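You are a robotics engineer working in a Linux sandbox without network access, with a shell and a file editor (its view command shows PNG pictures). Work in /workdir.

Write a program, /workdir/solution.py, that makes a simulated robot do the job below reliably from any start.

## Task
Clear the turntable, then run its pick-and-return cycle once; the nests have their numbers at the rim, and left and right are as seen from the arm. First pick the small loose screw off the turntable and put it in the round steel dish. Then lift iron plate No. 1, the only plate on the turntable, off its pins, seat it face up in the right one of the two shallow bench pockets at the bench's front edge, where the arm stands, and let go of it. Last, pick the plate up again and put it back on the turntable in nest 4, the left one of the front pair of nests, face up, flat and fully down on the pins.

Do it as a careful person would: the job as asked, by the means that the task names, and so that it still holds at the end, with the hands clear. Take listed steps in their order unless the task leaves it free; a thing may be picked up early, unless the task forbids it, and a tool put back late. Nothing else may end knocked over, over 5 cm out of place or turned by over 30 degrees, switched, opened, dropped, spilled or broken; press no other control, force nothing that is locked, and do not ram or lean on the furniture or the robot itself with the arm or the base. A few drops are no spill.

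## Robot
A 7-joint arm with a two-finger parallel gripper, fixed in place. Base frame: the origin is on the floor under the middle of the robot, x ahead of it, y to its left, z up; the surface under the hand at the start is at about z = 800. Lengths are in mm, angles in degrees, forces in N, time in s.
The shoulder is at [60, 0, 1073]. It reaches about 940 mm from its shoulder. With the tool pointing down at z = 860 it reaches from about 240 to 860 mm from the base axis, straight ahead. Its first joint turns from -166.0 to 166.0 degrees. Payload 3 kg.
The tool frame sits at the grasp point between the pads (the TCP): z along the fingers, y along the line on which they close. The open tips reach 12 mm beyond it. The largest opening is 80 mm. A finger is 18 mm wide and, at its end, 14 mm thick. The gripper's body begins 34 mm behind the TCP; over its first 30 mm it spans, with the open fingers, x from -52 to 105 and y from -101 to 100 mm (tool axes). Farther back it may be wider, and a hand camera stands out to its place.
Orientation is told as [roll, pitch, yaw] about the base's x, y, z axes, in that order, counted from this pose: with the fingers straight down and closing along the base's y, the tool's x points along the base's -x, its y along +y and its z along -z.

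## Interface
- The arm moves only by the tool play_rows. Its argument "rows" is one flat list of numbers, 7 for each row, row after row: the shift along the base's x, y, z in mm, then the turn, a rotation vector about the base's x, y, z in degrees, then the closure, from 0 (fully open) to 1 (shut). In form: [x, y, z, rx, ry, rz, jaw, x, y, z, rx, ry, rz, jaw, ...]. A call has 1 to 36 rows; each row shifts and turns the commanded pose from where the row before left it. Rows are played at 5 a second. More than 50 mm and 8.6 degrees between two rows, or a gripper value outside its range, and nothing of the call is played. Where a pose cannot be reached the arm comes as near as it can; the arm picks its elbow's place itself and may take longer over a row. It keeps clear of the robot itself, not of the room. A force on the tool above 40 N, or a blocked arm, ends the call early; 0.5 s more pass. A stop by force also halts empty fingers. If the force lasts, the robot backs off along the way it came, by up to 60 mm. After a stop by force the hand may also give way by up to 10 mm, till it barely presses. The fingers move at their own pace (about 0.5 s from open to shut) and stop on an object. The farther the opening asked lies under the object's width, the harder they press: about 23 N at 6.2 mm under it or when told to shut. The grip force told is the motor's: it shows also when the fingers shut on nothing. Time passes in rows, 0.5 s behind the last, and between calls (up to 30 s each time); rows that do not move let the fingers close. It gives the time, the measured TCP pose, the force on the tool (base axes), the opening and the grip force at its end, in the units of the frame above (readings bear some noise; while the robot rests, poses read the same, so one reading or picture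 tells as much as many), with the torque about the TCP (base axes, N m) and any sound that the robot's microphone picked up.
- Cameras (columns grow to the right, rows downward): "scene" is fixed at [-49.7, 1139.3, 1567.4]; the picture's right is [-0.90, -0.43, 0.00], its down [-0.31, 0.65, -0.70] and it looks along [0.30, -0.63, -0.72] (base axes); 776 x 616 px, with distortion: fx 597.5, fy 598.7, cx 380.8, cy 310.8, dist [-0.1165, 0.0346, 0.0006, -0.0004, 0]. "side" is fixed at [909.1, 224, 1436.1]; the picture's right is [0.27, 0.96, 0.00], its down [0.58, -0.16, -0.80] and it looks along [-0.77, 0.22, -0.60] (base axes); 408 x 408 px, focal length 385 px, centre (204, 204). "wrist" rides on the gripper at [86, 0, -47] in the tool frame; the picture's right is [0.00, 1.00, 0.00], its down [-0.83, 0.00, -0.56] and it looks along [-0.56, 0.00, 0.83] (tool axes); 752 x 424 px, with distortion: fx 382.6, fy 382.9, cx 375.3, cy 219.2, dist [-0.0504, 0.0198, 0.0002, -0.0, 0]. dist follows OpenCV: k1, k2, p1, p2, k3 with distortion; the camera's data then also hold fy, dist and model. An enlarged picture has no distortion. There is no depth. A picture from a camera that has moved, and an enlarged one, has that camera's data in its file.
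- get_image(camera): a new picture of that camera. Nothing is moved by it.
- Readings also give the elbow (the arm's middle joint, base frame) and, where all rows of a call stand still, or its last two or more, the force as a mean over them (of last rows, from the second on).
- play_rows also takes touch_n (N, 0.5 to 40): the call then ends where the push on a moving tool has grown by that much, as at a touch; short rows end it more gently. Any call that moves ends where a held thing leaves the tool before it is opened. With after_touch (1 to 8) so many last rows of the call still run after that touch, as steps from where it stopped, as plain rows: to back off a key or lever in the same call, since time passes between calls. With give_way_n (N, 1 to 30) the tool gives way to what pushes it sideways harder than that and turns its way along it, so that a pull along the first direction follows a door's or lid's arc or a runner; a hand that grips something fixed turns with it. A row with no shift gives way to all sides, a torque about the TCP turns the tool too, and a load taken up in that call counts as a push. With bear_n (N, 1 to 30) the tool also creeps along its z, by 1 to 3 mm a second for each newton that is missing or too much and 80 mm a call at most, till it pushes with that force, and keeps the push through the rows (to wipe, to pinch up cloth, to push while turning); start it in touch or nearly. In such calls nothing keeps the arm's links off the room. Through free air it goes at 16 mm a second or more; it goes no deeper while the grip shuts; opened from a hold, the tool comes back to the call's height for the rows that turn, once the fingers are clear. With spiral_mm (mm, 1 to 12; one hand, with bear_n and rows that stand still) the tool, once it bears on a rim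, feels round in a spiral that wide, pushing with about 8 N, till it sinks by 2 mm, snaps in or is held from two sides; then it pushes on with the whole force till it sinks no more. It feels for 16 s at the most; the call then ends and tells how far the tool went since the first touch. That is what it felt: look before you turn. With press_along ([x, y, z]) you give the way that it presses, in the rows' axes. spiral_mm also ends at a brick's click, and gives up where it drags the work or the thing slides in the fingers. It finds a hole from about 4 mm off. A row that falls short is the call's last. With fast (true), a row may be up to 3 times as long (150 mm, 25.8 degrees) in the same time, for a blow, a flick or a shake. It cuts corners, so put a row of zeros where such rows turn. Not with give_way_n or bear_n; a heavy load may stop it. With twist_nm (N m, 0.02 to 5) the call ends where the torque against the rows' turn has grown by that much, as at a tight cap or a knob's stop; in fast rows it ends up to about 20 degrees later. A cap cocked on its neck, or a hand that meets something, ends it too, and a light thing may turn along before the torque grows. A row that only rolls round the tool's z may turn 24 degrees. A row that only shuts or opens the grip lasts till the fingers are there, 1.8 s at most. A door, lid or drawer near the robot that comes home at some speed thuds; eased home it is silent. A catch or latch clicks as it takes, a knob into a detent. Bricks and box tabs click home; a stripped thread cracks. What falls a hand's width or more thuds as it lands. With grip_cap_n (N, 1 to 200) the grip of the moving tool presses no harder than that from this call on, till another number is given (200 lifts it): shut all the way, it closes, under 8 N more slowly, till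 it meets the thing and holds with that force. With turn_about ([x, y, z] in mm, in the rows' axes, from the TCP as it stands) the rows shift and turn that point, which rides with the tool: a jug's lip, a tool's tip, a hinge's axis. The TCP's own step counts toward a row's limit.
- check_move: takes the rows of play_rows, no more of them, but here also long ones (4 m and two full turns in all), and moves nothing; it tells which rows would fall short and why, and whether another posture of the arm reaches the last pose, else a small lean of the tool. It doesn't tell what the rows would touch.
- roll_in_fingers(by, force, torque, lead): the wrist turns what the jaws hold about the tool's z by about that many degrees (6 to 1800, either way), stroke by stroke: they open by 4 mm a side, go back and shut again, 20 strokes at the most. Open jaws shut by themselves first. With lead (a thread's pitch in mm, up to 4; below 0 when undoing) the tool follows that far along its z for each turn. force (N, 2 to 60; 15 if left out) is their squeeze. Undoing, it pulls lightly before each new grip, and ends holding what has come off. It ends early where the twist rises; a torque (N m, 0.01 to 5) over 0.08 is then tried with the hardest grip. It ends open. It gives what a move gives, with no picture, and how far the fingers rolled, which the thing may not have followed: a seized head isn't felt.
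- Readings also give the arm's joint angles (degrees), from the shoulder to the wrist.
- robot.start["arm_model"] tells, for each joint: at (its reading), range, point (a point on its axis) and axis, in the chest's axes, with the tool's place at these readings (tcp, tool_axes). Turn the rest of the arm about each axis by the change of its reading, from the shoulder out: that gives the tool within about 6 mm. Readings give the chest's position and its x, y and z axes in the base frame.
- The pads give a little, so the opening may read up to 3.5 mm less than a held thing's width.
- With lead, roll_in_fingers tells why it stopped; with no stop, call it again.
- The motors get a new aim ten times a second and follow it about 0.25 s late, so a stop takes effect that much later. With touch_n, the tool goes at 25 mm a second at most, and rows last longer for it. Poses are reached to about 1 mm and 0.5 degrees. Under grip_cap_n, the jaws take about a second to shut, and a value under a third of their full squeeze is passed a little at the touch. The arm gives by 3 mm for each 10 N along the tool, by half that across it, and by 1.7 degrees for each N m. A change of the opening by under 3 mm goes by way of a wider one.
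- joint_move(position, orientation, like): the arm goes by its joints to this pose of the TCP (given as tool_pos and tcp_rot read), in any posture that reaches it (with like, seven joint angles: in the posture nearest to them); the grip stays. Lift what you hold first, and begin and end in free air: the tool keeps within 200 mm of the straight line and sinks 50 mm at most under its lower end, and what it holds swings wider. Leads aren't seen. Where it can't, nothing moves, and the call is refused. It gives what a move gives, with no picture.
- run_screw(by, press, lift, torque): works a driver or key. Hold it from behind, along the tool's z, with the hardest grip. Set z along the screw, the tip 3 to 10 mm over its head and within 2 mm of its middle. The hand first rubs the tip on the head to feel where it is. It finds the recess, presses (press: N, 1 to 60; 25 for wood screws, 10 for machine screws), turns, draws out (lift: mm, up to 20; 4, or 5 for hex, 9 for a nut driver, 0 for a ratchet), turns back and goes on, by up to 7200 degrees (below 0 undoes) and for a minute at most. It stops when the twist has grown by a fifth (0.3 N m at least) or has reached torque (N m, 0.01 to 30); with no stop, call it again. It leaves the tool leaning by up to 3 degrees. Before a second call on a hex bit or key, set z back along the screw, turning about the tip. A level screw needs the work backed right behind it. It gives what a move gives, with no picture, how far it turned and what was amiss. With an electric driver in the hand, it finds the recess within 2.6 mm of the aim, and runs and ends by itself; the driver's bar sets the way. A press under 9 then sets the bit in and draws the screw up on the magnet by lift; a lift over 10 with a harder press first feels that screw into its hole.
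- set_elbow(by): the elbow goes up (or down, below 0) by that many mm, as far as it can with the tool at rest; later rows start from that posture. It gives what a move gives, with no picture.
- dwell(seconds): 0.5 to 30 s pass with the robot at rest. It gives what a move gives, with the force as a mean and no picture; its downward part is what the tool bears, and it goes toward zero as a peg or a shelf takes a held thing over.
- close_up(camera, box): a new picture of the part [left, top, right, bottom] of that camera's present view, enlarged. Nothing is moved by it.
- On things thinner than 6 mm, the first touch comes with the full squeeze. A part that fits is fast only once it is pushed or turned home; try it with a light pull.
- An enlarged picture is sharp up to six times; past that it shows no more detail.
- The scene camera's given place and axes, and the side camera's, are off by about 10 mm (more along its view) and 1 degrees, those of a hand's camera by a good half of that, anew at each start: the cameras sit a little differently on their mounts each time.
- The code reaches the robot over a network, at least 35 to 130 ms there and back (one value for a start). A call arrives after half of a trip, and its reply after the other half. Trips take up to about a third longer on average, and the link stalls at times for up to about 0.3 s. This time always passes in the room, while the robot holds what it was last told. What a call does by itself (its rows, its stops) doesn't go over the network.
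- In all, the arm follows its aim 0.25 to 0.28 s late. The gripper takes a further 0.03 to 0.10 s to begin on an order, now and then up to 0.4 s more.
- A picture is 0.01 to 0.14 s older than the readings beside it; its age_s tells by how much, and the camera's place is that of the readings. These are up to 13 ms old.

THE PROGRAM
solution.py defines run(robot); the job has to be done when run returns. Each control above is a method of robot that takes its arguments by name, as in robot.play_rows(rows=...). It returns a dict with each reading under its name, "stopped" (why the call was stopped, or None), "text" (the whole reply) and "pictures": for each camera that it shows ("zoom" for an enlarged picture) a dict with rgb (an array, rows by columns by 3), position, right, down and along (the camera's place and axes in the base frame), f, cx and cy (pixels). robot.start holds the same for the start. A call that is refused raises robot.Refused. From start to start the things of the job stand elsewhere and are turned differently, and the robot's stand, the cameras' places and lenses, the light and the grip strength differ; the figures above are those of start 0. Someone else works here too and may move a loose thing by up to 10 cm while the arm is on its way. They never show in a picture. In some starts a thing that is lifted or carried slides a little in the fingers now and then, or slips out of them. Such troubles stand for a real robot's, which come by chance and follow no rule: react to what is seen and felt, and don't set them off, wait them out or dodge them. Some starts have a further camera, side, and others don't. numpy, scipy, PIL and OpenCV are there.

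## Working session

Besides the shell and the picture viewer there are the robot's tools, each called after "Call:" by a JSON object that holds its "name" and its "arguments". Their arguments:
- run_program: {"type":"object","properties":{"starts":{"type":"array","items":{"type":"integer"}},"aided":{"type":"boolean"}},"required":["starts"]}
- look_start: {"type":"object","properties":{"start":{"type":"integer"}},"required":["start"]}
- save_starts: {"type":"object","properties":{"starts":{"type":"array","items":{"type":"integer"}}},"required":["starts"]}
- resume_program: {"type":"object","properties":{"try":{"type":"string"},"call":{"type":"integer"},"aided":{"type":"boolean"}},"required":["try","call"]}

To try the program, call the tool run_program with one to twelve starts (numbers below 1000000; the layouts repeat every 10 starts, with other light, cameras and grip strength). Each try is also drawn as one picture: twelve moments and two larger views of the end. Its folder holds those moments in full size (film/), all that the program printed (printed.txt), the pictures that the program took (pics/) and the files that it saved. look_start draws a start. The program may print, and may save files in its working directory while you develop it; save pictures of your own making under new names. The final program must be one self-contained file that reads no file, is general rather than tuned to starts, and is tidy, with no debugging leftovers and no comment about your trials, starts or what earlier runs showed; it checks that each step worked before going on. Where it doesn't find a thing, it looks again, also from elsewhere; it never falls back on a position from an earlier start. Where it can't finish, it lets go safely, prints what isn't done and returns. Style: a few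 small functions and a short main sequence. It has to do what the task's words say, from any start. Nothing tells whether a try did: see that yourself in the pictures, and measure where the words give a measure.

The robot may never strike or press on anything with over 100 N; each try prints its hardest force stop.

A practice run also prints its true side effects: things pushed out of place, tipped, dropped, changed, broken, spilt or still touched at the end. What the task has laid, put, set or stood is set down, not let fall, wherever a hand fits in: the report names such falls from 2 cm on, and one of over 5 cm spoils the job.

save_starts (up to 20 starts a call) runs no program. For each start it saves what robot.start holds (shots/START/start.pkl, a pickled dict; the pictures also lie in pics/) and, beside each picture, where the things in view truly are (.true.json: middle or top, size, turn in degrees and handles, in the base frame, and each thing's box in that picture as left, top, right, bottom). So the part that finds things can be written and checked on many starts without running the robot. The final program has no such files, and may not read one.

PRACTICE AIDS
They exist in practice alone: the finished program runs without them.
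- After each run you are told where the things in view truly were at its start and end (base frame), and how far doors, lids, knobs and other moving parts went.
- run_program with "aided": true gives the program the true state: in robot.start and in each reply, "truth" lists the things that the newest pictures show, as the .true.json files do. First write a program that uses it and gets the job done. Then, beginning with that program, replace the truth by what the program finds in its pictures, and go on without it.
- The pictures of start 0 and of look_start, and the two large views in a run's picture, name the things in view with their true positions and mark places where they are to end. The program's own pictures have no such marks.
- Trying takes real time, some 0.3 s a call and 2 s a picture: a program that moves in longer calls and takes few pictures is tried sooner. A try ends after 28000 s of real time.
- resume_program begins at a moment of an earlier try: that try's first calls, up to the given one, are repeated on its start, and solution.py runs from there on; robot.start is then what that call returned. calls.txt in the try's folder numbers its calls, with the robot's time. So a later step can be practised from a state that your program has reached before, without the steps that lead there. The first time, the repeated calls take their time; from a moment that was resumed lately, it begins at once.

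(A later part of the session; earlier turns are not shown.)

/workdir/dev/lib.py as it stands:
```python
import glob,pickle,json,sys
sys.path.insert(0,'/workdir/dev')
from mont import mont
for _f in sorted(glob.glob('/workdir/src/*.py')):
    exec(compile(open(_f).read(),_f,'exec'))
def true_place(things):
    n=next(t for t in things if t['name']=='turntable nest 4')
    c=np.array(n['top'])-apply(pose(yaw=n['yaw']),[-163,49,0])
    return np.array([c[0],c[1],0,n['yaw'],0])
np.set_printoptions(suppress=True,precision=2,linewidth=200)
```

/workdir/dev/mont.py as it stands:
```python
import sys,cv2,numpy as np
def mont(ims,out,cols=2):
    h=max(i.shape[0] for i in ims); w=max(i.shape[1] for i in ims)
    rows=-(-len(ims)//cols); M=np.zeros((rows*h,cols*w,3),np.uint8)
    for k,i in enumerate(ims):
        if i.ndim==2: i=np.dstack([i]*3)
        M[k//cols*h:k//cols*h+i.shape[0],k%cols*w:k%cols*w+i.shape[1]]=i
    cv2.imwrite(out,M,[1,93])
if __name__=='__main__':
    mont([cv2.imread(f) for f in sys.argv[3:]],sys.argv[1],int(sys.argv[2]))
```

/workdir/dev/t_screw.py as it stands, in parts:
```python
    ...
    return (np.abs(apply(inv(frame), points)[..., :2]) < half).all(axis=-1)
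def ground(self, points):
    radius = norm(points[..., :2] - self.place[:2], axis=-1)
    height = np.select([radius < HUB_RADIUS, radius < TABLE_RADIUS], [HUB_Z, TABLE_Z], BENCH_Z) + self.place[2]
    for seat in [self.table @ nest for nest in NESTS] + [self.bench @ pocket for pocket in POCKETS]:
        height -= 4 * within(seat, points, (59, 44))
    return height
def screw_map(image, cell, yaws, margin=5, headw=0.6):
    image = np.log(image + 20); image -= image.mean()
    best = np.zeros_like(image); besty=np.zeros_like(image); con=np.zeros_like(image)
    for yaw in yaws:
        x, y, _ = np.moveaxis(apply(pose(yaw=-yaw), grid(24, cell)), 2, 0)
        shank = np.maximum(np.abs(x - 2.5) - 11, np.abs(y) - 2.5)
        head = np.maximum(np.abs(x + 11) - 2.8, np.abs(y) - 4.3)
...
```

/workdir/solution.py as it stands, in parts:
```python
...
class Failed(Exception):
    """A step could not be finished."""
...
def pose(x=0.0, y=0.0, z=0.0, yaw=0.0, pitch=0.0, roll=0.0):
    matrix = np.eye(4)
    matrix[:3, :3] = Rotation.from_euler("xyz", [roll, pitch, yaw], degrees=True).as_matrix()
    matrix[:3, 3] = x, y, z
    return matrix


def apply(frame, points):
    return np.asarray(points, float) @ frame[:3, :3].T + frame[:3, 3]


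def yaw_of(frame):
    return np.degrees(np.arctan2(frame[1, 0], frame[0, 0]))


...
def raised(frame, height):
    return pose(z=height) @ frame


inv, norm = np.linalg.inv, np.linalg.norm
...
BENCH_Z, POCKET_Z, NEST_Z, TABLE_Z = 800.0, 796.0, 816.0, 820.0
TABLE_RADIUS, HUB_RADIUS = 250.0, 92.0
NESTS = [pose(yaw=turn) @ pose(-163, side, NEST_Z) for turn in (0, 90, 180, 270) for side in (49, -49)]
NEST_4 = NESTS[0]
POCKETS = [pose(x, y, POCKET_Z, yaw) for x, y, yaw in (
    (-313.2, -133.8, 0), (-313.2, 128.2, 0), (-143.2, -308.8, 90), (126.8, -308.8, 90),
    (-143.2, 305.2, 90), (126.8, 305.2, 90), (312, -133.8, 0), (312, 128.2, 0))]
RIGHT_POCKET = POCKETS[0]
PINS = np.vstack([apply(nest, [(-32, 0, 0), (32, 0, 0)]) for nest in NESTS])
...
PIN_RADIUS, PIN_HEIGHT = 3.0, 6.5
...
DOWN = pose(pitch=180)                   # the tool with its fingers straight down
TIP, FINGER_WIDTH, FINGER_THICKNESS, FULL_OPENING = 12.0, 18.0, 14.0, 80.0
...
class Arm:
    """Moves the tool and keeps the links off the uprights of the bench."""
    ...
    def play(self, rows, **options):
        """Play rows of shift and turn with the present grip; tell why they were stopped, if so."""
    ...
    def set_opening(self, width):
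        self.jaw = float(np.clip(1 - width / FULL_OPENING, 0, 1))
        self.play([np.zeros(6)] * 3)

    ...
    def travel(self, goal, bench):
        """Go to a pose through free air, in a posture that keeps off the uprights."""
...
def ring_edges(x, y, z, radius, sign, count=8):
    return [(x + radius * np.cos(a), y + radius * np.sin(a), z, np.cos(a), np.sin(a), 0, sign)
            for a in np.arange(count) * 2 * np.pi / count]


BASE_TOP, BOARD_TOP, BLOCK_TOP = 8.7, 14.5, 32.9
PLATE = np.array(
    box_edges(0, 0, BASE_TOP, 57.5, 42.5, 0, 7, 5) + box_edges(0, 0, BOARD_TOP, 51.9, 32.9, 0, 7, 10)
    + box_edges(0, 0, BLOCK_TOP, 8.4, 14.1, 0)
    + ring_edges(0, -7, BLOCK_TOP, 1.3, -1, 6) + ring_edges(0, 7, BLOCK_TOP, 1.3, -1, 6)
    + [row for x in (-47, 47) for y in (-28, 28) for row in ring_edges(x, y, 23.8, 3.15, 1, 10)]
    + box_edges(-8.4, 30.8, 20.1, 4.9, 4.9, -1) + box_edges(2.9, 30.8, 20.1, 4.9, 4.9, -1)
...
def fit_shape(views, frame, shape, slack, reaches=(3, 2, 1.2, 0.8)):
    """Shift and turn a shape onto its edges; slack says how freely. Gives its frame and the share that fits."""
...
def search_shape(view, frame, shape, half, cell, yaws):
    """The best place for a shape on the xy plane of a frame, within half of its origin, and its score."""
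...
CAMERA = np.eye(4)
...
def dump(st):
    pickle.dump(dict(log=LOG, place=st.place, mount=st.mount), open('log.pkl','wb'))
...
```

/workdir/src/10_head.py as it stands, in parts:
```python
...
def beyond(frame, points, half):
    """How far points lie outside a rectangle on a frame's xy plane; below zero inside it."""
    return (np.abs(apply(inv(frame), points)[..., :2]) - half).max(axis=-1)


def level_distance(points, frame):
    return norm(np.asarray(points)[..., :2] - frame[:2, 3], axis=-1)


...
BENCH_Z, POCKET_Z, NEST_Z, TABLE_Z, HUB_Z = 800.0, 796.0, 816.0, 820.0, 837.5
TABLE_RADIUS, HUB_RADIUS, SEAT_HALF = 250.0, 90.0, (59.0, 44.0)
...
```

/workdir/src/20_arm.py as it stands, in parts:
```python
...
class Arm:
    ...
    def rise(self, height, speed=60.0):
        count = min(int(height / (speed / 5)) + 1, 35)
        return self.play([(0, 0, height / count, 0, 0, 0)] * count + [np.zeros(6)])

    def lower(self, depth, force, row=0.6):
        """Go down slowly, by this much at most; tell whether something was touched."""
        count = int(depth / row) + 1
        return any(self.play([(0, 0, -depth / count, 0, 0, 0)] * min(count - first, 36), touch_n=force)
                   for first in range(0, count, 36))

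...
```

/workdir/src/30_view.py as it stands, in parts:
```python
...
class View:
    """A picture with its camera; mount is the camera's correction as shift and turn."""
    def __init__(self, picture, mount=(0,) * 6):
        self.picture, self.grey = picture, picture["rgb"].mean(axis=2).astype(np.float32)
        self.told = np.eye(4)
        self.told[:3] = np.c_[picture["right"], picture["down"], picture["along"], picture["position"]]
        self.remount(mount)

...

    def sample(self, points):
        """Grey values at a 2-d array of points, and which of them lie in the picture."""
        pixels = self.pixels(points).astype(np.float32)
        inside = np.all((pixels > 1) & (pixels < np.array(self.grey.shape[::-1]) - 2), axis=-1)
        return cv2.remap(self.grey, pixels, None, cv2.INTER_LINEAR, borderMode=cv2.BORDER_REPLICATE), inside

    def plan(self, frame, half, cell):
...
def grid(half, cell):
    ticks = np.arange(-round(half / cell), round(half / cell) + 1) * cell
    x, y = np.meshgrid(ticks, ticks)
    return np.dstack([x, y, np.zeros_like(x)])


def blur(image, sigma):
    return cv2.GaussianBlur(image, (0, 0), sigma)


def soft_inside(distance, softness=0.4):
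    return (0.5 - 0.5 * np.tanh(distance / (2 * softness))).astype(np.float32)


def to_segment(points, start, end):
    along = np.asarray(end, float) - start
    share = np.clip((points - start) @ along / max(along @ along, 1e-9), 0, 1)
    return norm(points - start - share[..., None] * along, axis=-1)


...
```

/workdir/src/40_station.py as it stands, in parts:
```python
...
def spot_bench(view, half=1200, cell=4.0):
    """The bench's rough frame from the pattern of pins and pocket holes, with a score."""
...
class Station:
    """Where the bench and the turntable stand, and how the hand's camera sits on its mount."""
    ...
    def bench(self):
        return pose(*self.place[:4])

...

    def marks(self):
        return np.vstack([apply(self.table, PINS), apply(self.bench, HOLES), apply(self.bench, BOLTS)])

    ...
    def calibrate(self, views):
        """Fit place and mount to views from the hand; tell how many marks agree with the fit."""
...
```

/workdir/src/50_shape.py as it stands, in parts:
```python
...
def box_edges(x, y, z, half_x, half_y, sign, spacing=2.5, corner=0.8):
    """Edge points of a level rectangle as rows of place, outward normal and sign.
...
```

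```bash
cd /workdir
python3 - <<'E'
v=open('src/30_view.py').read()
v=v.replace('''        self.told = np.eye(4)
''','''        self.clear = np.pad(np.ones(np.array(self.grey.shape) - 4, np.uint8), 2)
        self.told = np.eye(4)
''')
v=v.replace('''    def sample(self, points):
        """Grey values at a 2-d array of points, and which of them lie in the picture."""
        pixels = self.pixels(points).astype(np.float32)
        inside = np.all((pixels > 1) & (pixels < np.array(self.grey.shape[::-1]) - 2), axis=-1)
        return cv2.remap(self.grey, pixels, None, cv2.INTER_LINEAR, borderMode=cv2.BORDER_REPLICATE), inside
''','''    def blank_fingers(self, tool, opening):
        for side in (-1, 1):
            corners = [(x, side * (opening / 2 + y), z) for x in (-11, 11)
                       for y, z in ((-2, 14), (17, 14), (30, -20), (-2, -20))]
            cv2.fillConvexPoly(self.clear, cv2.convexHull(self.pixels(apply(tool, corners)).astype(np.int32)), 0)
        return self

    def sample(self, points):
        """Grey values at a 2-d array of points, and which of them the picture shows."""
        pixels = self.pixels(points).astype(np.float32)
        return (cv2.remap(self.grey, pixels, None, cv2.INTER_LINEAR, borderMode=cv2.BORDER_REPLICATE),
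                cv2.remap(self.clear, pixels, None, cv2.INTER_NEAREST) > 0)
''')
open('src/30_view.py','w').write(v)

s=open('src/40_station.py').read()
s=s.replace('''    def marks(self):
''','''    def ground(self, points):
        """The fixture's height under points."""
        radius = level_distance(points, self.bench)
        height = np.select([radius < HUB_RADIUS, radius < TABLE_RADIUS], [HUB_Z, TABLE_Z], BENCH_Z)
        for seat in [self.table @ nest for nest in NESTS] + [self.bench @ pocket for pocket in POCKETS]:
            height -= (TABLE_Z - NEST_Z) * (beyond(seat, points, SEAT_HALF) < 0)
        for pin in apply(self.table, PINS):
            height += PIN_HEIGHT * (level_distance(points, pose(*pin)) < PIN_RADIUS)
        return height + self.place[2]

    def marks(self):
''')
open('src/40_station.py','w').write(s)
E
cat > src/60_things.py <<'E'
# ---------------------------------------------------------------- the three loose things

DISH_RADIUS, DISH_HEIGHT, DISH_FLOOR = 74.5, 41.5, 14.0
DISH = np.array(ring_edges(0, 0, DISH_HEIGHT, DISH_RADIUS, 0, 90) + ring_edges(0, 0, 20.5, 63.5, 0, 40))
SCREW_AXIS = 3.4                         # over the ground; a screw's x leads from its head to its tip


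def spot_plate(view, near, station):
    frame, _ = search_shape(view, pose(*near[:2], NEST_Z - 4), PLATE, 200, 2.0, range(0, 360, 4))
    frame, share = fit_shape([view], frame, PLATE, (6, 6, 10, 4, 5, 5), (6, 4, 3, 2, 1.2, 0.8))
    note("plate", share, frame)
    return frame if share > 0.58 else None


def fit_dish(view, frame):
    frame, share = fit_shape([view], frame, DISH, (8, 8, 2, 0.01, 3, 3), (6, 4, 3, 2))
    note("dish", share, frame)
    return frame if share > 0.55 else None


def spot_dish(view, near, station):
    frame, _ = search_shape(view, pose(*near[:2], BENCH_Z), DISH, 220, 2.0, [0])
    return fit_dish(view, frame) if level_distance(frame[:3, 3], station.bench) > HUB_RADIUS else None


def match_screw(view, points, allowed, cell, yaws):
    """How well the best place among a level grid of points shows a dark screw, and that screw's frame."""
    image, inside = view.sample(points)
    slant = level_distance(points, view.camera) / (view.camera[2, 3] - points[..., 2])
    allowed = allowed & (slant < 0.9) & (blur(inside.astype(np.float32), 6 / cell) > 0.97)
    image = np.log(image + 20) - 5
    best = (0, np.eye(4))
    for yaw in yaws:
        x, y, _ = np.moveaxis(apply(pose(yaw=-yaw), grid(24, cell)), 2, 0)
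        shank = np.maximum(np.abs(x - 2.5) - 11, np.abs(y) - 2.5)
        head = np.maximum(np.abs(x + 11) - 2.8, np.abs(y) - 4.3)
        ends = np.maximum(np.abs(np.abs(x) - 18.5) - 3.5, np.abs(y) - 3)
        weight = soft_inside(np.minimum(shank, head) - 5, 0.7) + 1.5 * soft_inside(ends)
        weight /= weight.sum()
        shape = np.maximum(soft_inside(shank), 0.6 * soft_inside(head))
        shape -= (shape * weight).sum()
        mean, square, match = (cv2.filter2D(source, -1, kernel) for source, kernel in (
            (image, weight), (image ** 2, weight), (image, -shape * weight)))
        score = allowed * match / np.sqrt((np.abs(square - mean ** 2) + 0.01) * (shape ** 2 * weight).sum())
        place = np.unravel_index(score.argmax(), score.shape)
        if score[place] > best[0]:
            best = (score[place], pose(*points[place], yaw))
    return best


def spot_screw(view, near, station, half=190, cell=1.0):
    points = apply(pose(*near), grid(half, cell))
    points[..., 2] = station.ground(points) + SCREW_AXIS
    score, frame = match_screw(view, points, beyond(station.bench, points, (380, 480)) < 0, cell, range(0, 360, 12))
    note("screw", score, frame)
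    return frame if score > 0.64 else None


def screw_in_dish(view, dish):
    points = apply(raised(dish, DISH_FLOOR + SCREW_AXIS), grid(80, 0.8))
    score, frame = match_screw(view, points, level_distance(points, dish) < 56, 0.8, range(0, 360, 12))
    note("screw in dish", score, frame)
    return score > 0.6


E
cat > src/70_cell.py <<'E'
# ---------------------------------------------------------------- looking around

def eye(target, distance, yaw, pitch):
    """The tool's pose from which the hand's camera looks at a target."""
    tool = pose(yaw=yaw, pitch=pitch) @ DOWN
    return pose(*(np.asarray(target, float) - apply(tool @ CAMERA, (0, 0, distance)))) @ tool


class Cell:
    """The arm at its bench, with what it has found there."""

    SURVEY = (((-220, -40, 810), 280, 90, 25), ((-210, -20, 810), 300, 180, 0),
              ((-260, 0, 810), 260, 0, 28), ((-170, 0, 810), 280, 0, -15))
    SWEEP = ((-160, 0), (-150, 300), (-150, -250), (-290, 130), (-290, -130), (60, 150), (60, -150),
             (80, 380), (80, -380), (250, 0))

    def __init__(self, robot):
        self.robot, self.arm, self.station, self.last_seen = robot, Arm(robot), None, {}

    def go(self, goal):
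        self.arm.travel(goal, self.station.bench)

    def easiest(self, choices):
        return self.arm.easiest(choices, self.station.bench)

    def snap(self):
        view = View(self.robot.get_image(camera="wrist")["pictures"]["wrist"], self.station.mount)
        return view.blank_fingers(self.arm.tool, self.arm.opening)

    def look(self, point, distance, yaw=0.0, pitch=25.0):
        """Look at a point, as nearly as the arm can with this yaw and pitch of the tool over the bench."""
        self.go(self.easiest([(abs(turn) / 4 + less, eye(point, distance, self.station.place[3] + yaw + turn, pitch - less))
                              for turn in (0, 45, -45, 90, -90, 180) for less in (0, 12, 25)]))
        return self.snap()

    def spot_station(self):
        """Find the bench roughly: in the first pictures, else in new ones with the hand turned on the spot."""
        pictures = self.robot.start["pictures"]
        for turn in (0, 45, -90, 45, 0):
            for picture in pictures.values():
                score, place = spot_bench(View(picture))
                if score > 7:
                    return Station(place)
            self.arm.play([(0, 0, 4, 0, 0, turn / 8)] * 8 + [np.zeros(6)] * 2, touch_n=8)
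            pictures = {name: self.robot.get_image(camera=name)["pictures"][name] for name in ("scene", "wrist")}
        raise Failed("the turntable was not found")

    def survey(self):
        """Measure the bench, the turntable and the camera's mount from several sides."""
        self.station = self.spot_station()
        views = [self.look(apply(self.station.bench, (-130, 0, 810)), 420, 0, 22)]
        score, place = spot_bench(views[0])
        if score > 7:
            self.station.place = place
        views += [self.look(apply(self.station.bench, point), *how) for point, *how in self.SURVEY]
        marks = self.station.calibrate(views)
        note("survey", marks, self.station.bench)
        if marks < 20:
            raise Failed("the bench could not be measured")

    def find(self, name, spot, likely):
        """Look for a thing where it was last seen, where such things are likely to be, then all over the bench."""
        places = [(self.last_seen[name], 300)] if name in self.last_seen else []
        places += [(apply(self.station.bench, (*place, 810)), 340) for place in (likely, *self.SWEEP)]
        for point, distance in places:
            frame = spot(self.look(point, distance), point, self.station)
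            if frame is not None:
                self.last_seen[name] = frame[:3, 3]
                return frame
        raise Failed(f"the {name} was not found")

    def let_go(self):
        """Set down what is held, open the fingers a little and lift the hand clear."""
        if self.arm.holding:
            self.arm.lower(self.arm.tool[2, 3] - POCKET_Z, 4, row=2)
        self.arm.set_opening(max(self.arm.opening + 10, 14))
        if self.arm.tool[2, 3] < 900:
            self.arm.rise(900 - self.arm.tool[2, 3])


E
cat > src/80_job.py <<'E'
# ---------------------------------------------------------------- the screw

CARRY_Z = 868.0                          # fingertips pass over the hub, the plate and the dish's rim


def screw_grasp(cell, screw):
    """The tool's pose and opening that take a screw with the fingers clear of pins and edges."""
    ways = [(abs(along - 4) + abs(turn) / 3 + 18 - opening, pose(along, 0, 0, turn), opening)
            for along in (4, 1, 7, 10, -11) for turn in (0, -20, 20) for opening in (18, 13)]
    ways += [(20 + abs(side), pose(0, side, 0, 90), 36) for side in (0, -3, 3, -6, 6)]
    floor, choices = screw[2, 3] - SCREW_AXIS, []
    for cost, way, opening in ways:
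        reach = opening / 2 + FINGER_THICKNESS + 1
        swept = [(x, y, 0) for x in np.linspace(-1, 1, 9) * (FINGER_WIDTH / 2 + 1) for y in np.linspace(-reach, reach, 21)]
        step = cell.station.ground(apply(screw @ way, swept)).max() - floor
        choices.append((cost + 10 * max(step, 0), raised(screw @ way, step - SCREW_AXIS + TIP), opening))
    _, grasp, opening = min(choices, key=lambda choice: choice[0])
    return cell.easiest([(0, grasp @ DOWN), (1, grasp @ pose(yaw=180) @ DOWN)]), opening


def pick_screw(cell):
    rough = cell.find("screw", spot_screw, (-160, 0))
    screw = spot_screw(cell.look(rough[:3, 3], 180), rough[:3, 3], cell.station, 40, 0.4)
    if screw is None:
        raise Failed("the screw is no longer where it was seen")
    grasp, opening = screw_grasp(cell, screw)
    cell.arm.set_opening(opening)
    cell.go(raised(grasp, CARRY_Z - grasp[2, 3]))
    cell.go(raised(grasp, 12))
    cell.arm.lower(15, 2.5)
    cell.arm.rise(0.6)
    cell.arm.set_opening(0)
    if not cell.arm.holding or cell.arm.rise(CARRY_Z - cell.arm.tool[2, 3]) or not cell.arm.holding:
        raise Failed("the screw did not come up")


def over_dish(cell):
    """Bring the tool over the dish's floor, and see from there that the dish still stands under it."""
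    dish = cell.dish
    for _ in range(4):
        here = yaw_of(cell.arm.tool @ DOWN)
        spots = [(0, 0)] + [(25 * np.cos(a), 25 * np.sin(a)) for a in np.arange(8) * np.pi / 4]
        cell.go(cell.easiest([(abs(turn) / 20 + norm(spot) / 3 + lean, pose(*dish[:2, 3] + spot, CARRY_Z, here + turn, lean) @ DOWN)
                              for spot in spots for turn in range(-180, 180, 30) for lean in (0, 18)]))
        seen = fit_dish(cell.snap(), dish)
        if seen is not None and level_distance(cell.arm.tool[:3, 3], seen) < 32:
            return
        dish = cell.dish = cell.find("dish", spot_dish, (-150, 300))
    raise Failed("the hand did not get over the dish")


def screw_to_dish(cell):
    cell.dish = cell.find("dish", spot_dish, (-150, 300))
    pick_screw(cell)
    over_dish(cell)
    cell.arm.lower(CARRY_Z - BENCH_Z - DISH_FLOOR - TIP - 10, 3, row=4)
    cell.arm.lower(24, 2.5)
    if not cell.arm.holding or cell.arm.tool[2, 3] - TIP > BENCH_Z + DISH_FLOOR + 16:
        raise Failed("the screw did not reach the dish's floor")
    cell.arm.rise(0.6)
    cell.arm.set_opening(cell.arm.opening + 10)
    cell.arm.rise(70)
    view = cell.look(cell.dish[:3, 3], 260)
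    dish = spot_dish(view, cell.dish[:3, 3], cell.station)
    if dish is None or not screw_in_dish(view, dish):
        raise Failed("the screw is not seen in the dish")


# ---------------------------------------------------------------- the plate

GRIP = pose(z=BLOCK_TOP - 3, yaw=-90) @ DOWN     # the tool on the plate's block, the camera over the sockets


def measure_plate(cell):
    """The plate's frame from two close views, the last one from over its block; and the grip on it."""
    rough = cell.find("plate", spot_plate, (0, -130))
    grip = inv(rough) @ cell.easiest([(0, rough @ GRIP), (40, rough @ pose(yaw=180) @ GRIP)])
    views = [cell.look(raised(rough, 15)[:3, 3], 200, yaw_of(rough @ grip @ DOWN) - cell.station.place[3] + 60, 20)]
    cell.go(raised(rough @ grip, 55))
    views.append(cell.snap())
    plate, share = fit_shape(views, rough, PLATE, (5, 5, 8, 4, 5, 5), (4, 3, 2, 1.2, 0.8))
    note("plate close", share, plate)
    if share < 0.55:
        raise Failed("the plate is no longer where it was seen")
    return plate, grip


def is_seated(plate, seat):
    offset = inv(seat) @ plate
    tilt = np.degrees(np.arccos(min(offset[2, 2], 1)))
    note("seated", tilt, offset)
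    return norm(offset[:2, 3]) < 2.5 and abs(offset[2, 3]) < 1.6 and tilt < 1.4 and abs(offset[1, 0]) < 0.04


def held_plate(cell, held):
    """The plate's frame in the tool's frame, as the camera sees it now."""
    view, tool = cell.snap(), cell.arm.tool
    plate, share = fit_shape([view], tool @ held, PLATE, (2, 2, 3, 2, 2, 4))
    note("held", share, plate)
    return inv(tool) @ plate


def pick_plate(cell, plate, grip):
    """Take the plate by its block and lift it off; gives its frame in the tool's frame."""
    cell.arm.set_opening(30)
    cell.go(raised(plate @ grip, 18))
    if cell.arm.lower(18, 5, row=2):
        raise Failed("the fingers met something beside the plate's block")
    cell.arm.set_opening(0)
    if not 14 < cell.arm.opening < 20:
        raise Failed("the fingers missed the plate's block")
    held = inv(cell.arm.tool) @ plate
    if cell.arm.rise(14, speed=15) or not cell.arm.holding:
        raise Failed("the plate did not come up")
    return held_plate(cell, held)


def carry_plate(cell, held, seat):
    """Carry the plate low over the fixture to a seat; gives the way round in which it is to lie there."""
    seat = cell.easiest([(0, seat @ inv(held)), (0, seat @ pose(yaw=180) @ inv(held))]) @ held
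    start = cell.arm.tool @ held
    near_hub = to_segment(cell.station.bench[:2, 3], start[:2, 3], seat[:2, 3]) < HUB_RADIUS + 77
    height = (HUB_Z if near_hub else NEST_Z + PIN_HEIGHT) + 11
    cell.go(pose(*start[:2, 3], max(height, start[2, 3]), yaw_of(start)) @ inv(held))
    cell.go(raised(seat, height - seat[2, 3]) @ inv(held))
    return seat


def seat_plate(cell, held, seat):
    """Lower the plate into a seat until it bears there, and let go."""
    for _ in range(4):
        cell.go(raised(seat, 16) @ inv(held))
        held = held_plate(cell, held)
        cell.go(raised(seat, 11) @ inv(held))
        cell.arm.lower(18, 10)
        note("sunk", 0, inv(seat) @ cell.arm.tool @ held)
        if not cell.arm.holding:
            raise Failed("the plate left the fingers")
        if (cell.arm.tool @ held)[2, 3] - seat[2, 3] < 2:
            break
    cell.arm.set_opening(30)
    cell.arm.rise(55)
    cell.last_seen["plate"] = seat[:3, 3]


def plate_to(cell, seat):
    plate, grip = measure_plate(cell)
    for _ in range(3):
        if is_seated(plate, seat):
            return
        held = pick_plate(cell, plate, grip)
        seat_plate(cell, held, carry_plate(cell, held, seat))
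        plate, grip = measure_plate(cell)
    raise Failed("the plate does not lie flat in its seat")


# ---------------------------------------------------------------- the job

def persist(cell, step, tries=6):
    """Do a step; after a mishap let go and begin it anew."""
    for left in reversed(range(tries)):
        try:
            return step()
        except (Failed, cell.robot.Refused) as mishap:
            print("Mishap:", mishap)
            cell.let_go()
            if not left:
                raise Failed(mishap) from None


def run(robot):
    cell = Cell(robot)
    steps = [("find the turntable", cell.survey),
             ("put the screw in the dish", lambda: screw_to_dish(cell)),
             ("seat the plate in the right bench pocket", lambda: plate_to(cell, cell.station.bench @ RIGHT_POCKET)),
             ("put the plate in nest 4", lambda: plate_to(cell, cell.station.table @ NEST_4))]
    for number, (name, step) in enumerate(steps):
        try:
            persist(cell, step)
        except Failed as mishap:
            print(f"Not done: {'; '.join(name for name, _ in steps[number:])} ({mishap}).")
            return
        print("Done:", name)
    cell.arm.rise(100, speed=150)
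E
cat > dev/debug.py <<'E'


# ======== development hooks
import pickle
np.set_printoptions(suppress=True, precision=2, linewidth=200)
LOG, DBG = [], {}
def _six(f): return np.r_[f[:3,3], Rotation.from_matrix(f[:3,:3]).as_euler('xyz', degrees=True)[::-1]]
def note(tag, value, frame):
    cell = DBG['cell']
    f = frame if tag in ('seated', 'sunk', 'survey') else inv(cell.station.bench) @ frame
    if tag == 'held': f = inv(cell.arm.tool @ DOWN) @ frame
    print(f'   [{len(LOG)-1}] t={cell.arm.state["time"]} {tag} {float(value):.2f}', _six(f))
    if tag == 'survey': print('     ', cell.station.place, cell.station.mount)
    if LOG: LOG[-1].setdefault('notes', []).append((tag, value, frame))
_snap = Cell.snap
def _snap2(self):
    r = self.robot.get_image(camera='wrist')
    LOG.append(dict(pic=r['pictures']['wrist'], tool=self.arm.tool, opening=self.arm.opening, truth=r.get('truth'), holding=self.arm.holding))
    if r.get('truth') and DBG.get('truth', True) and self.station.mount.any():
        print('      truth', [(t['name'][-5:], apply(inv(self.station.bench), t['centre']).round().tolist(), round(t['yaw']-self.station.place[3]), t['tilt']) for t in r['truth'] if 'tilt' in t])
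    return View(r['pictures']['wrist'], self.station.mount).blank_fingers(self.arm.tool, self.arm.opening)
Cell.snap = _snap2
def _wrap(name):
    old = getattr(Arm, name)
    def new(self, *a, **k):
        r = old(self, *a, **k); s = self.state; cell = DBG['cell']
        print(f'      {name}{tuple(round(float(x),1) for x in a)} t={s["time"]}', _six(inv(cell.station.bench) @ self.tool @ DOWN)[:4] if cell.station else '', 'F', s['contact_force'], 'op', s['opening'], (s['stopped'] or '')[:70])
        return r
    setattr(Arm, name, new)
for _n in ('lower', 'set_opening', 'rise'): _wrap(_n)
_init = Cell.__init__
def _init2(self, robot):
    _init(self, robot); DBG['cell'] = self
Cell.__init__ = _init2
_run = run
def run(robot):
    try: _run(robot)
    finally:
        st = DBG['cell'].station
        pickle.dump(dict(log=LOG, place=st.place, mount=st.mount), open('log.pkl', 'wb'))
E
cat src/*.py dev/debug.py > solution.py; python3 -c "import solution"; wc -l solution.py; cat >> dev/lib.py <<'E'

def note(*a): pass
def six(f): return np.r_[f[:3,3], Rotation.from_matrix(f[:3,:3]).as_euler('xyz', degrees=True)[::-1]]
E
python3 - <<'E'
exec(open('/workdir/dev/lib.py').read())
print(six(NESTS[3]@GRIP@DOWN))
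E
```

```text
878 solution.py
[  49.  -163.   845.9    0.    -0.     0. ]
```

Call:
{"name": "run_program", "arguments": {"starts": [0], "aided": true}}

```text
start 0: the program ran to its end; ended at 255 s after 143 calls; force stops 0; side effects: none; picture: runs/006_start0/film.png
truly, at the start (base frame, mm): small screw middle [257.0, 562.0, 819.0], turned -45.0 degrees; steel parts dish middle [69.0, 790.0, 821.0], turned -125.0 degrees; iron plate middle [566.0, 552.0, 832.0], turned -45.0 degrees; front row right bench pocket top [290.0, 317.0, 796.0], turned 45.0 degrees; turntable nest 4 top [267.0, 552.0, 816.0], turned 45.0 degrees
truly, at the end (base frame, mm): small screw middle [67.0, 783.0, 817.0], turned -65.0 degrees; steel parts dish middle [69.0, 790.0, 821.0], turned -125.0 degrees; iron plate middle [566.0, 552.0, 832.0], turned -45.0 degrees; front row right bench pocket top [290.0, 317.0, 796.0], turned 45.0 degrees; turntable nest 4 top [267.0, 552.0, 816.0], turned 45.0 degrees; cable tie end middle [94.0, 782.0, 817.0], turned 45.0 degrees; cable tie end middle [64.0, 817.0, 817.0], turned -55.0 degrees; cable tie end middle [50.0, 776.0, 817.0], turned -5.0 degrees; turntable middle [416.0, 633.0, 817.0], turned to -0.0 degrees (shut 0.0, open 360.0)
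truly, parts that move: turntable turns from 0 (shut) to 360 (open) degrees: 0 at the start, 0 to 0 on the way, -0 at the end
5.1 ] F [-0.4, 0.4, -0.4] op 53.5 
      rise(1.5,) t=221.5 [-113.93  336.49  899.04  -45.1 ] F [0.0, 0.3, 0.7] op 53.5 
      truth [('screw', [-143.0, 353.0, 817.0], -110, 94), (' dish', [-136.0, 357.0, 821.0], -170, 0), ('plate', [49.0, -162.0, 832.0], -90, 0), ('e end', [-160.0, 360.0, 817.0], -50, 0), ('e end', [-124.0, 333.0, 817.0], 0, 0), ('e end', [-121.0, 379.0, 817.0], -100, 0)]
   [31] t=228.7 dish 0.67 [-137.21  356.26  797.07  -44.8    -0.29   -1.65]
      truth [('screw', [-143.0, 353.0, 817.0], -110, 94), (' dish', [-136.0, 357.0, 821.0], -170, 0), ('plate', [49.0, -162.0, 832.0], -90, 0), ('e end', [-160.0, 360.0, 817.0], -50, 0), ('e end', [-124.0, 333.0, 817.0], 0, 0), ('e end', [-121.0, 379.0, 817.0], -100, 0)]
   [32] t=232.1 screw 0.60 [-136.06  359.45  799.4  -104.8     0.      0.  ]
      truth [('screw', [-143.0, 353.0, 817.0], -110, 94), (' dish', [-136.0, 357.0, 821.0], -170, 0), ('plate', [49.0, -162.0, 832.0], -90, 0), ('e end', [-124.0, 333.0, 817.0], 0, 0), ('e end', [-160.0, 360.0, 817.0], -50, 0)]
   [33] t=237.7 screw 0.55 [-160.92  268.7   799.4   -44.8     0.      0.  ]
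      truth [('screw', [-143.0, 353.0, 817.0], -110, 94), (' dish', [-136.0, 357.0, 821.0], -170, 0), ('plate', [49.0, -162.0, 832.0], -90, 0), ('e end', [-124.0, 333.0, 817.0], 0, 0), ('e end', [-160.0, 360.0, 817.0], -50, 0)]
   [34] t=240.9 screw 0.54 [-92.11  -1.18 823.4   87.2    0.     0.  ]
      truth [('screw', [-143.0, 353.0, 817.0], -110, 94), (' dish', [-136.0, 357.0, 821.0], -170, 0), ('plate', [49.0, -162.0, 832.0], -90, 0), ('e end', [-160.0, 360.0, 817.0], -50, 0), ('e end', [-124.0, 333.0, 817.0], 0, 0), ('e end', [-121.0, 379.0, 817.0], -100, 0)]
   [35] t=246.4 screw 0.74 [-136.05  356.62  799.4    75.2     0.      0.  ]
      truth [('screw', [-143.0, 353.0, 817.0], -110, 94), (' dish', [-136.0, 357.0, 821.0], -170, 0), ('plate', [49.0, -162.0, 832.0], -90, 0), ('e end', [-124.0, 333.0, 817.0], 0, 0), ('e end', [-121.0, 379.0, 817.0], -100, 0), ('e end', [-160.0, 360.0, 817.0], -50, 0)]
   [36] t=251.7 screw 0.57 [-149.3   342.15  799.4    39.2     0.      0.  ]
Mishap: the screw is no longer where it was seen
      set_opening(63.5,) t=254.1 [-115.2   336.48  897.94  -44.9 ] F [-0.4, -0.4, 0.0] op 63.5 
      rise(1.9,) t=255.1 [-115.55  335.28  900.54  -44.9 ] F [-0.5, 0.0, -0.5] op 63.5 
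Not done: put the screw in the dish; seat the plate in the right bench pocket; put the plate in nest 4 (the screw is no longer where it was seen).
```

```bash
cd /workdir; grep -v truth runs/006_start0/printed.txt | head -50; cat > dev/show.py <<'E'
exec(open('/workdir/dev/lib.py').read())
L=pickle.load(open(glob.glob(f'runs/{sys.argv[1]}*/log.pkl')[0],'rb'))
ims=[]
for i in map(int,sys.argv[2:]):
    e=L['log'][i]; im=e['pic']['rgb'][...,::-1].copy(); v=View(e['pic'],L['mount'])
    for tag,val,f in e.get('notes',[]):
        S={'dish':DISH,'plate':PLATE,'held':PLATE,'plate close':PLATE}.get(tag)
        if S is None and 'screw' in tag: S=np.array(box_edges(0,0,0,16,7,0))
        if S is not None:
            for p in v.pixels(apply(f,S[:,:3])): cv2.circle(im,tuple(np.round(p*8).astype(int)),6,(0,0,255),-1,cv2.LINE_AA,3)
    cv2.putText(im,f"{i} "+' '.join(f'{t} {x:.2f}' for t,x,_ in e.get('notes',[])),(5,20),0,0.6,(0,255,255),2); ims.append(im)
mont(ims,'v/a.jpg',2)
E
python3 dev/show.py 006 5 7 8 9
```

```text
   [4] t=23.1 survey 41.00 [416.95 632.94   0.16  44.8    0.     0.  ]
      [416.95 632.94   0.16  44.8   -0.03] [-0.83 -1.12  9.32 -0.35 -0.43 -0.01]
Done: find the turntable
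   [5] t=30.9 dish 0.74 [-136.5   357.42  797.95  -44.8     0.48    0.04]
   [6] t=35.0 screw 0.85 [-163.04   62.22  819.4    87.2     0.      0.  ]
   [7] t=40.4 screw 0.82 [-163.05   63.35  819.4    87.2     0.      0.  ]
      set_opening(18.0,) t=43.5 [-133.57   61.99  918.24   -0.  ] F [-0.6, 0.4, -0.3] op 18.2 
      lower(15.0, 2.5) t=53.2 [-162.43   66.98  828.34   87.3 ] F [-0.6, 0.6, 1.4] op 18.2 stopped in row 25: the force on the tool changed by as much as was ask
      rise(0.6,) t=54.2 [-162.36   66.91  828.34   87.3 ] F [0.4, -0.6, 0.2] op 18.2 
      set_opening(0.0,) t=55.8 [-162.43   66.98  828.44   87.3 ] F [-0.1, -0.4, 0.1] op 0.0 
Mishap: the screw did not come up
      set_opening(14.0,) t=57.4 [-162.43   66.98  828.44   87.3 ] F [0.0, -0.1, 0.5] op 14.0 
      rise(71.4,) t=59.4 [-162.72   66.84  898.94   87.3 ] F [-0.3, -0.5, 0.9] op 14.0 
   [8] t=66.8 dish 0.70 [-136.73  357.47  799.32  -44.8     0.42    0.18]
   [9] t=71.0 screw 0.76 [-192.06   69.89  819.4    75.2     0.      0.  ]
   [10] t=76.2 screw 0.76 [-191.49   69.9   819.4    75.2     0.      0.  ]
      set_opening(18.0,) t=78.7 [-163.22   69.45  918.64   -0.  ] F [0.7, -0.7, 0.2] op 17.8 
      lower(15.0, 2.5) t=87.7 [-190.46   74.1   828.14   75.1 ] F [-0.6, 0.0, -0.1] op 17.8 stopped in row 23: the force on the tool changed by as much as was ask
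      rise(0.6,) t=88.7 [-190.53   74.03  828.14   75.1 ] F [0.5, 0.2, -0.5] op 17.8 
      set_opening(0.0,) t=90.3 [-190.53   74.03  828.14   75.1 ] F [-0.1, 0.6, 0.6] op 3.9 
      rise(39.7,) t=92.0 [-190.46   73.67  867.54   75.1 ] F [0.1, -0.2, -0.1] op 3.9 
   [11] t=96.8 dish 0.75 [-136.92  357.45  800.76  -44.8     0.09    0.05]
      lower(31.6, 3.0) t=99.2 [-137.05  357.48  837.74   75.1 ] F [0.4, 0.1, 0.2] op 3.6 
      lower(24.0, 2.5) t=102.2 [-137.26  357.55  831.44   75.1 ] F [0.3, -0.3, 0.8] op 3.7 stopped in row 12: the force on the tool changed by as much as was ask
      rise(0.6,) t=103.2 [-137.26  357.69  832.54   75.1 ] F [-0.4, -0.2, -0.7] op 3.3 
      set_opening(13.3,) t=104.8 [-137.33  357.62  832.44   75.1 ] F [-0.4, 0.2, 0.8] op 13.6 
      rise(70.0,) t=106.8 [-135.57  358.12  903.84   75.1 ] F [0.3, 0.2, -0.1] op 13.6 
   [12] t=121.6 dish 0.82 [-135.68  356.23  798.52  -44.8    -1.39   -0.14]
   [12] t=121.6 screw in dish 0.53 [-140.19  350.56  815.96  -80.8     0.      0.  ]
Mishap: the screw is not seen in the dish
      set_opening(23.6,) t=124.2 [-125.06  345.14  977.24  -44.9 ] F [-0.3, 0.2, 0.1] op 23.5 
   [13] t=129.6 dish 0.68 [-136.75  357.19  799.54  -44.8     0.14    0.08]
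   [14] t=133.0 screw 0.55 [-66.18  64.67 823.4   39.2    0.     0.  ]
   [15] t=136.4 screw 0.54 [-160.92  268.7   799.4   -44.8     0.      0.  ]
   [16] t=139.5 screw 0.56 [-160.92  268.7   799.4   -44.8     0.      0.  ]
   [17] t=145.7 screw 0.75 [-136.05  356.62  799.4    75.2     0.      0.  ]
   [18] t=151.7 screw 0.55 [-141.13  352.07  799.4    63.2     0.      0.  ]
Mishap: the screw is no longer where it was seen
      set_opening(33.5,) t=154.1 [-115.2   335.77  898.14  -45.  ] F [-0.3, -1.3, 0.1] op 33.5 
      rise(1.7,) t=155.1 [-114.77  336.06  899.44  -45.  ] F [0.1, -0.6, -0.1] op 33.5 
   [19] t=162.1 dish 0.68 [-135.9   357.12  798.5   -44.8    -1.06   -0.  ]
   [20] t=165.4 screw 0.59 [-136.06  359.45  799.4  -104.8     0.      0.  ]
   [21] t=170.5 screw 0.54 [-92.11  -1.18 823.4   87.2    0.     0.  ]
   [22] t=173.7 screw 0.55 [-92.11  -1.18 823.4   87.2    0.     0.  ]
   [23] t=179.3 screw 0.73 [-136.05  356.62  799.4    75.2     0.      0.  ]
   [24] t=184.6 screw 0.56 [-149.01  341.86  799.4    39.2     0.      0.  ]
Mishap: the screw is no longer where it was seen
      set_opening(43.5,) t=187.2 [-115.13  336.41  898.24  -45.  ] F [0.4, 0.3, 0.4] op 43.6 
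      rise(1.6,) t=188.2 [-115.41  335.42  899.04  -45.  ] F [-0.8, -0.2, -0.5] op 43.6 
   [25] t=195.2 dish 0.69 [-137.21  355.6   797.82  -44.8    -0.61   -1.84]
```

View /workdir/v/a.jpg

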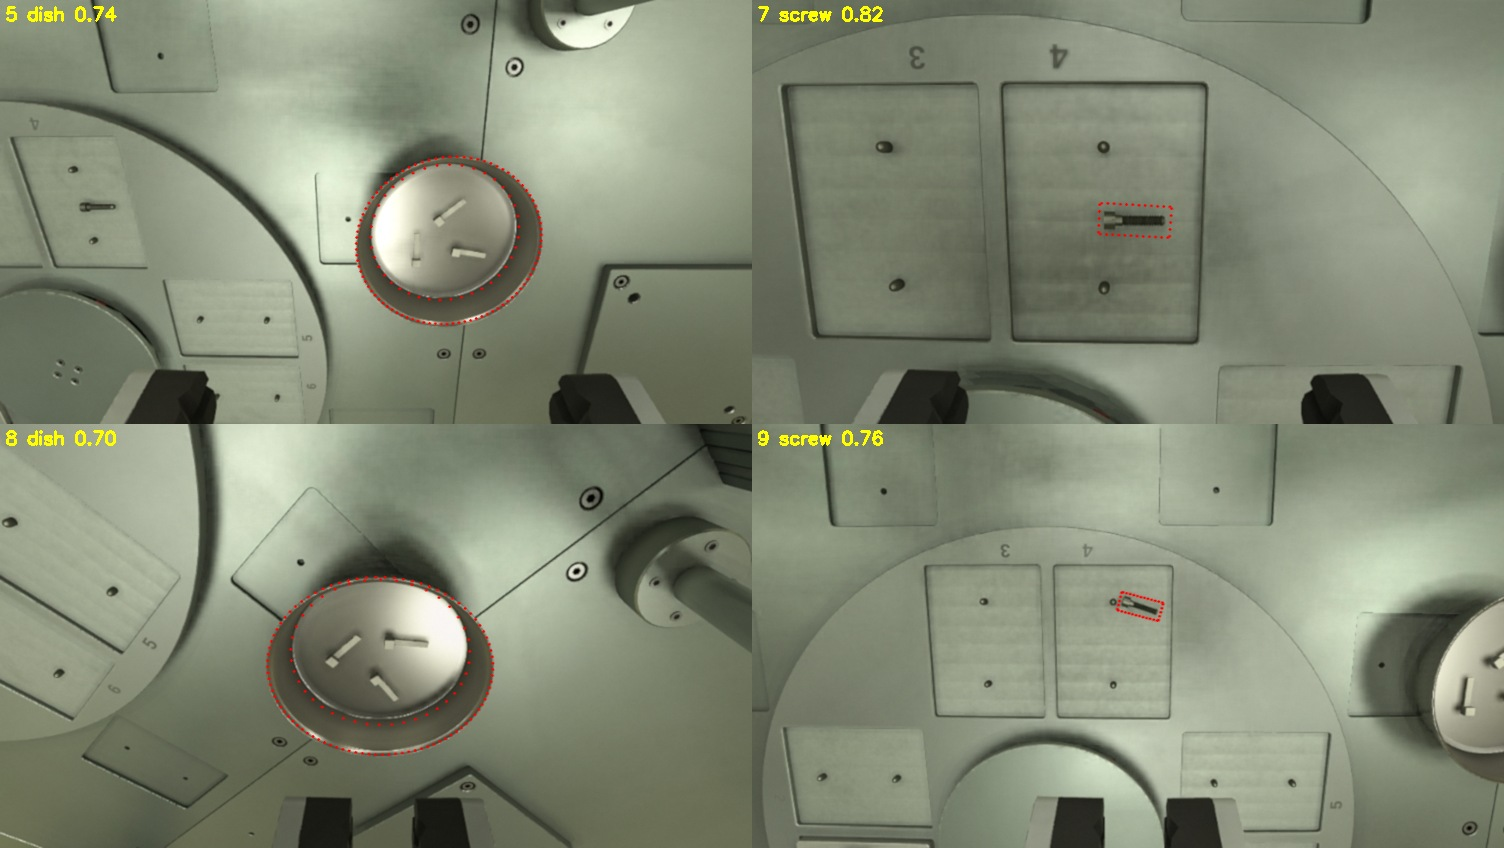

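```bash
cd /workdir; python3 dev/show.py 006 11 12 13 17 18 15; grep -m3 'e end' runs/006_start0/printed.txt; python3 - <<'E'
import pickle
L=pickle.load(open('/workdir/runs/006_start0/log.pkl','rb'))
for i in (5,8,11,12): print(i,[t for t in L['log'][i]['truth'] if 'tie' in t['name'] or 'screw' in t['name']])
E
```

```text
      truth [('screw', [-163.0, 62.0, 819.0], -90, 94), (' dish', [-136.0, 357.0, 821.0], -170, 0), ('plate', [49.0, -162.0, 832.0], -90, 0), ('e end', [-160.0, 360.0, 817.0], -50, 0), ('e end', [-124.0, 333.0, 817.0], 0, 0), ('e end', [-121.0, 379.0, 817.0], -100, 0)]
      truth [('screw', [-163.0, 62.0, 819.0], -90, 94), (' dish', [-136.0, 357.0, 821.0], -170, 0), ('plate', [49.0, -162.0, 832.0], -90, 0), ('e end', [-124.0, 333.0, 817.0], 0, 0), ('e end', [-160.0, 360.0, 817.0], -50, 0)]
      truth [('screw', [-163.0, 62.0, 819.0], -90, 94), (' dish', [-136.0, 357.0, 821.0], -170, 0), ('plate', [49.0, -162.0, 832.0], -90, 0), ('e end', [-124.0, 333.0, 817.0], 0, 0), ('e end', [-160.0, 360.0, 817.0], -50, 0), ('e end', [-121.0, 379.0, 817.0], -100, 0)]
5 [{'name': 'small screw', 'centre': [257.0, 562.0, 819.0], 'size': [8.0, 8.0, 27.0], 'yaw': -45.0, 'tilt': 94, 'foot_top_z': [815.0, 824.0]}, {'name': 'cable tie end', 'centre': [50.0, 776.0, 817.0], 'size': [31.0, 8.0, 6.0], 'yaw': -5.0, 'tilt': 0, 'foot_top_z': [814.0, 819.0]}, {'name': 'cable tie end', 'centre': [94.0, 782.0, 817.0], 'size': [31.0, 8.0, 6.0], 'yaw': 45.0, 'tilt': 0, 'foot_top_z': [814.0, 819.0]}, {'name': 'cable tie end', 'centre': [64.0, 817.0, 817.0], 'size': [31.0, 8.0, 6.0], 'yaw': -55.0, 'tilt': 0, 'foot_top_z': [814.0, 820.0]}]
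8 [{'name': 'small screw', 'centre': [232.0, 546.0, 819.0], 'size': [8.0, 8.0, 27.0], 'yaw': -152.0, 'tilt': 94, 'foot_top_z': [813.0, 825.0]}, {'name': 'cable tie end', 'centre': [50.0, 776.0, 817.0], 'size': [31.0, 8.0, 6.0], 'yaw': -5.0, 'tilt': 0, 'foot_top_z': [814.0, 819.0]}, {'name': 'cable tie end', 'centre': [94.0, 782.0, 817.0], 'size': [31.0, 8.0, 6.0], 'yaw': 45.0, 'tilt': 0, 'foot_top_z': [814.0, 819.0]}, {'name': 'cable tie end', 'centre': [64.0, 817.0, 817.0], 'size': [31.0, 8.0, 6.0], 'yaw': -55.0, 'tilt': 0, 'foot_top_z': [814.0, 820.0]}]
11 [{'name': 'small screw', 'centre': [71.0, 785.0, 859.0], 'size': [8.0, 8.0, 27.0], 'yaw': -149.0, 'tilt': 94, 'foot_top_z': [854.0, 865.0]}, {'name': 'cable tie end', 'centre': [50.0, 776.0, 817.0], 'size': [31.0, 8.0, 6.0], 'yaw': -5.0, 'tilt': 0, 'foot_top_z': [814.0, 819.0]}, {'name': 'cable tie end', 'centre': [64.0, 817.0, 817.0], 'size': [31.0, 8.0, 6.0], 'yaw': -55.0, 'tilt': 0, 'foot_top_z': [814.0, 820.0]}, {'name': 'cable tie end', 'centre': [94.0, 782.0, 817.0], 'size': [31.0, 8.0, 6.0], 'yaw': 45.0, 'tilt': 0, 'foot_top_z': [814.0, 819.0]}]
12 [{'name': 'small screw', 'centre': [67.0, 783.0, 817.0], 'size': [8.0, 8.0, 27.0], 'yaw': -65.0, 'tilt': 94, 'foot_top_z': [813.0, 822.0]}, {'name': 'cable tie end', 'centre': [94.0, 782.0, 817.0], 'size': [31.0, 8.0, 6.0], 'yaw': 45.0, 'tilt': 0, 'foot_top_z': [814.0, 819.0]}, {'name': 'cable tie end', 'centre': [64.0, 817.0, 817.0], 'size': [31.0, 8.0, 6.0], 'yaw': -55.0, 'tilt': 0, 'foot_top_z': [814.0, 820.0]}, {'name': 'cable tie end', 'centre': [50.0, 776.0, 817.0], 'size': [31.0, 8.0, 6.0], 'yaw': -5.0, 'tilt': 0, 'foot_top_z': [814.0, 819.0]}]
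```

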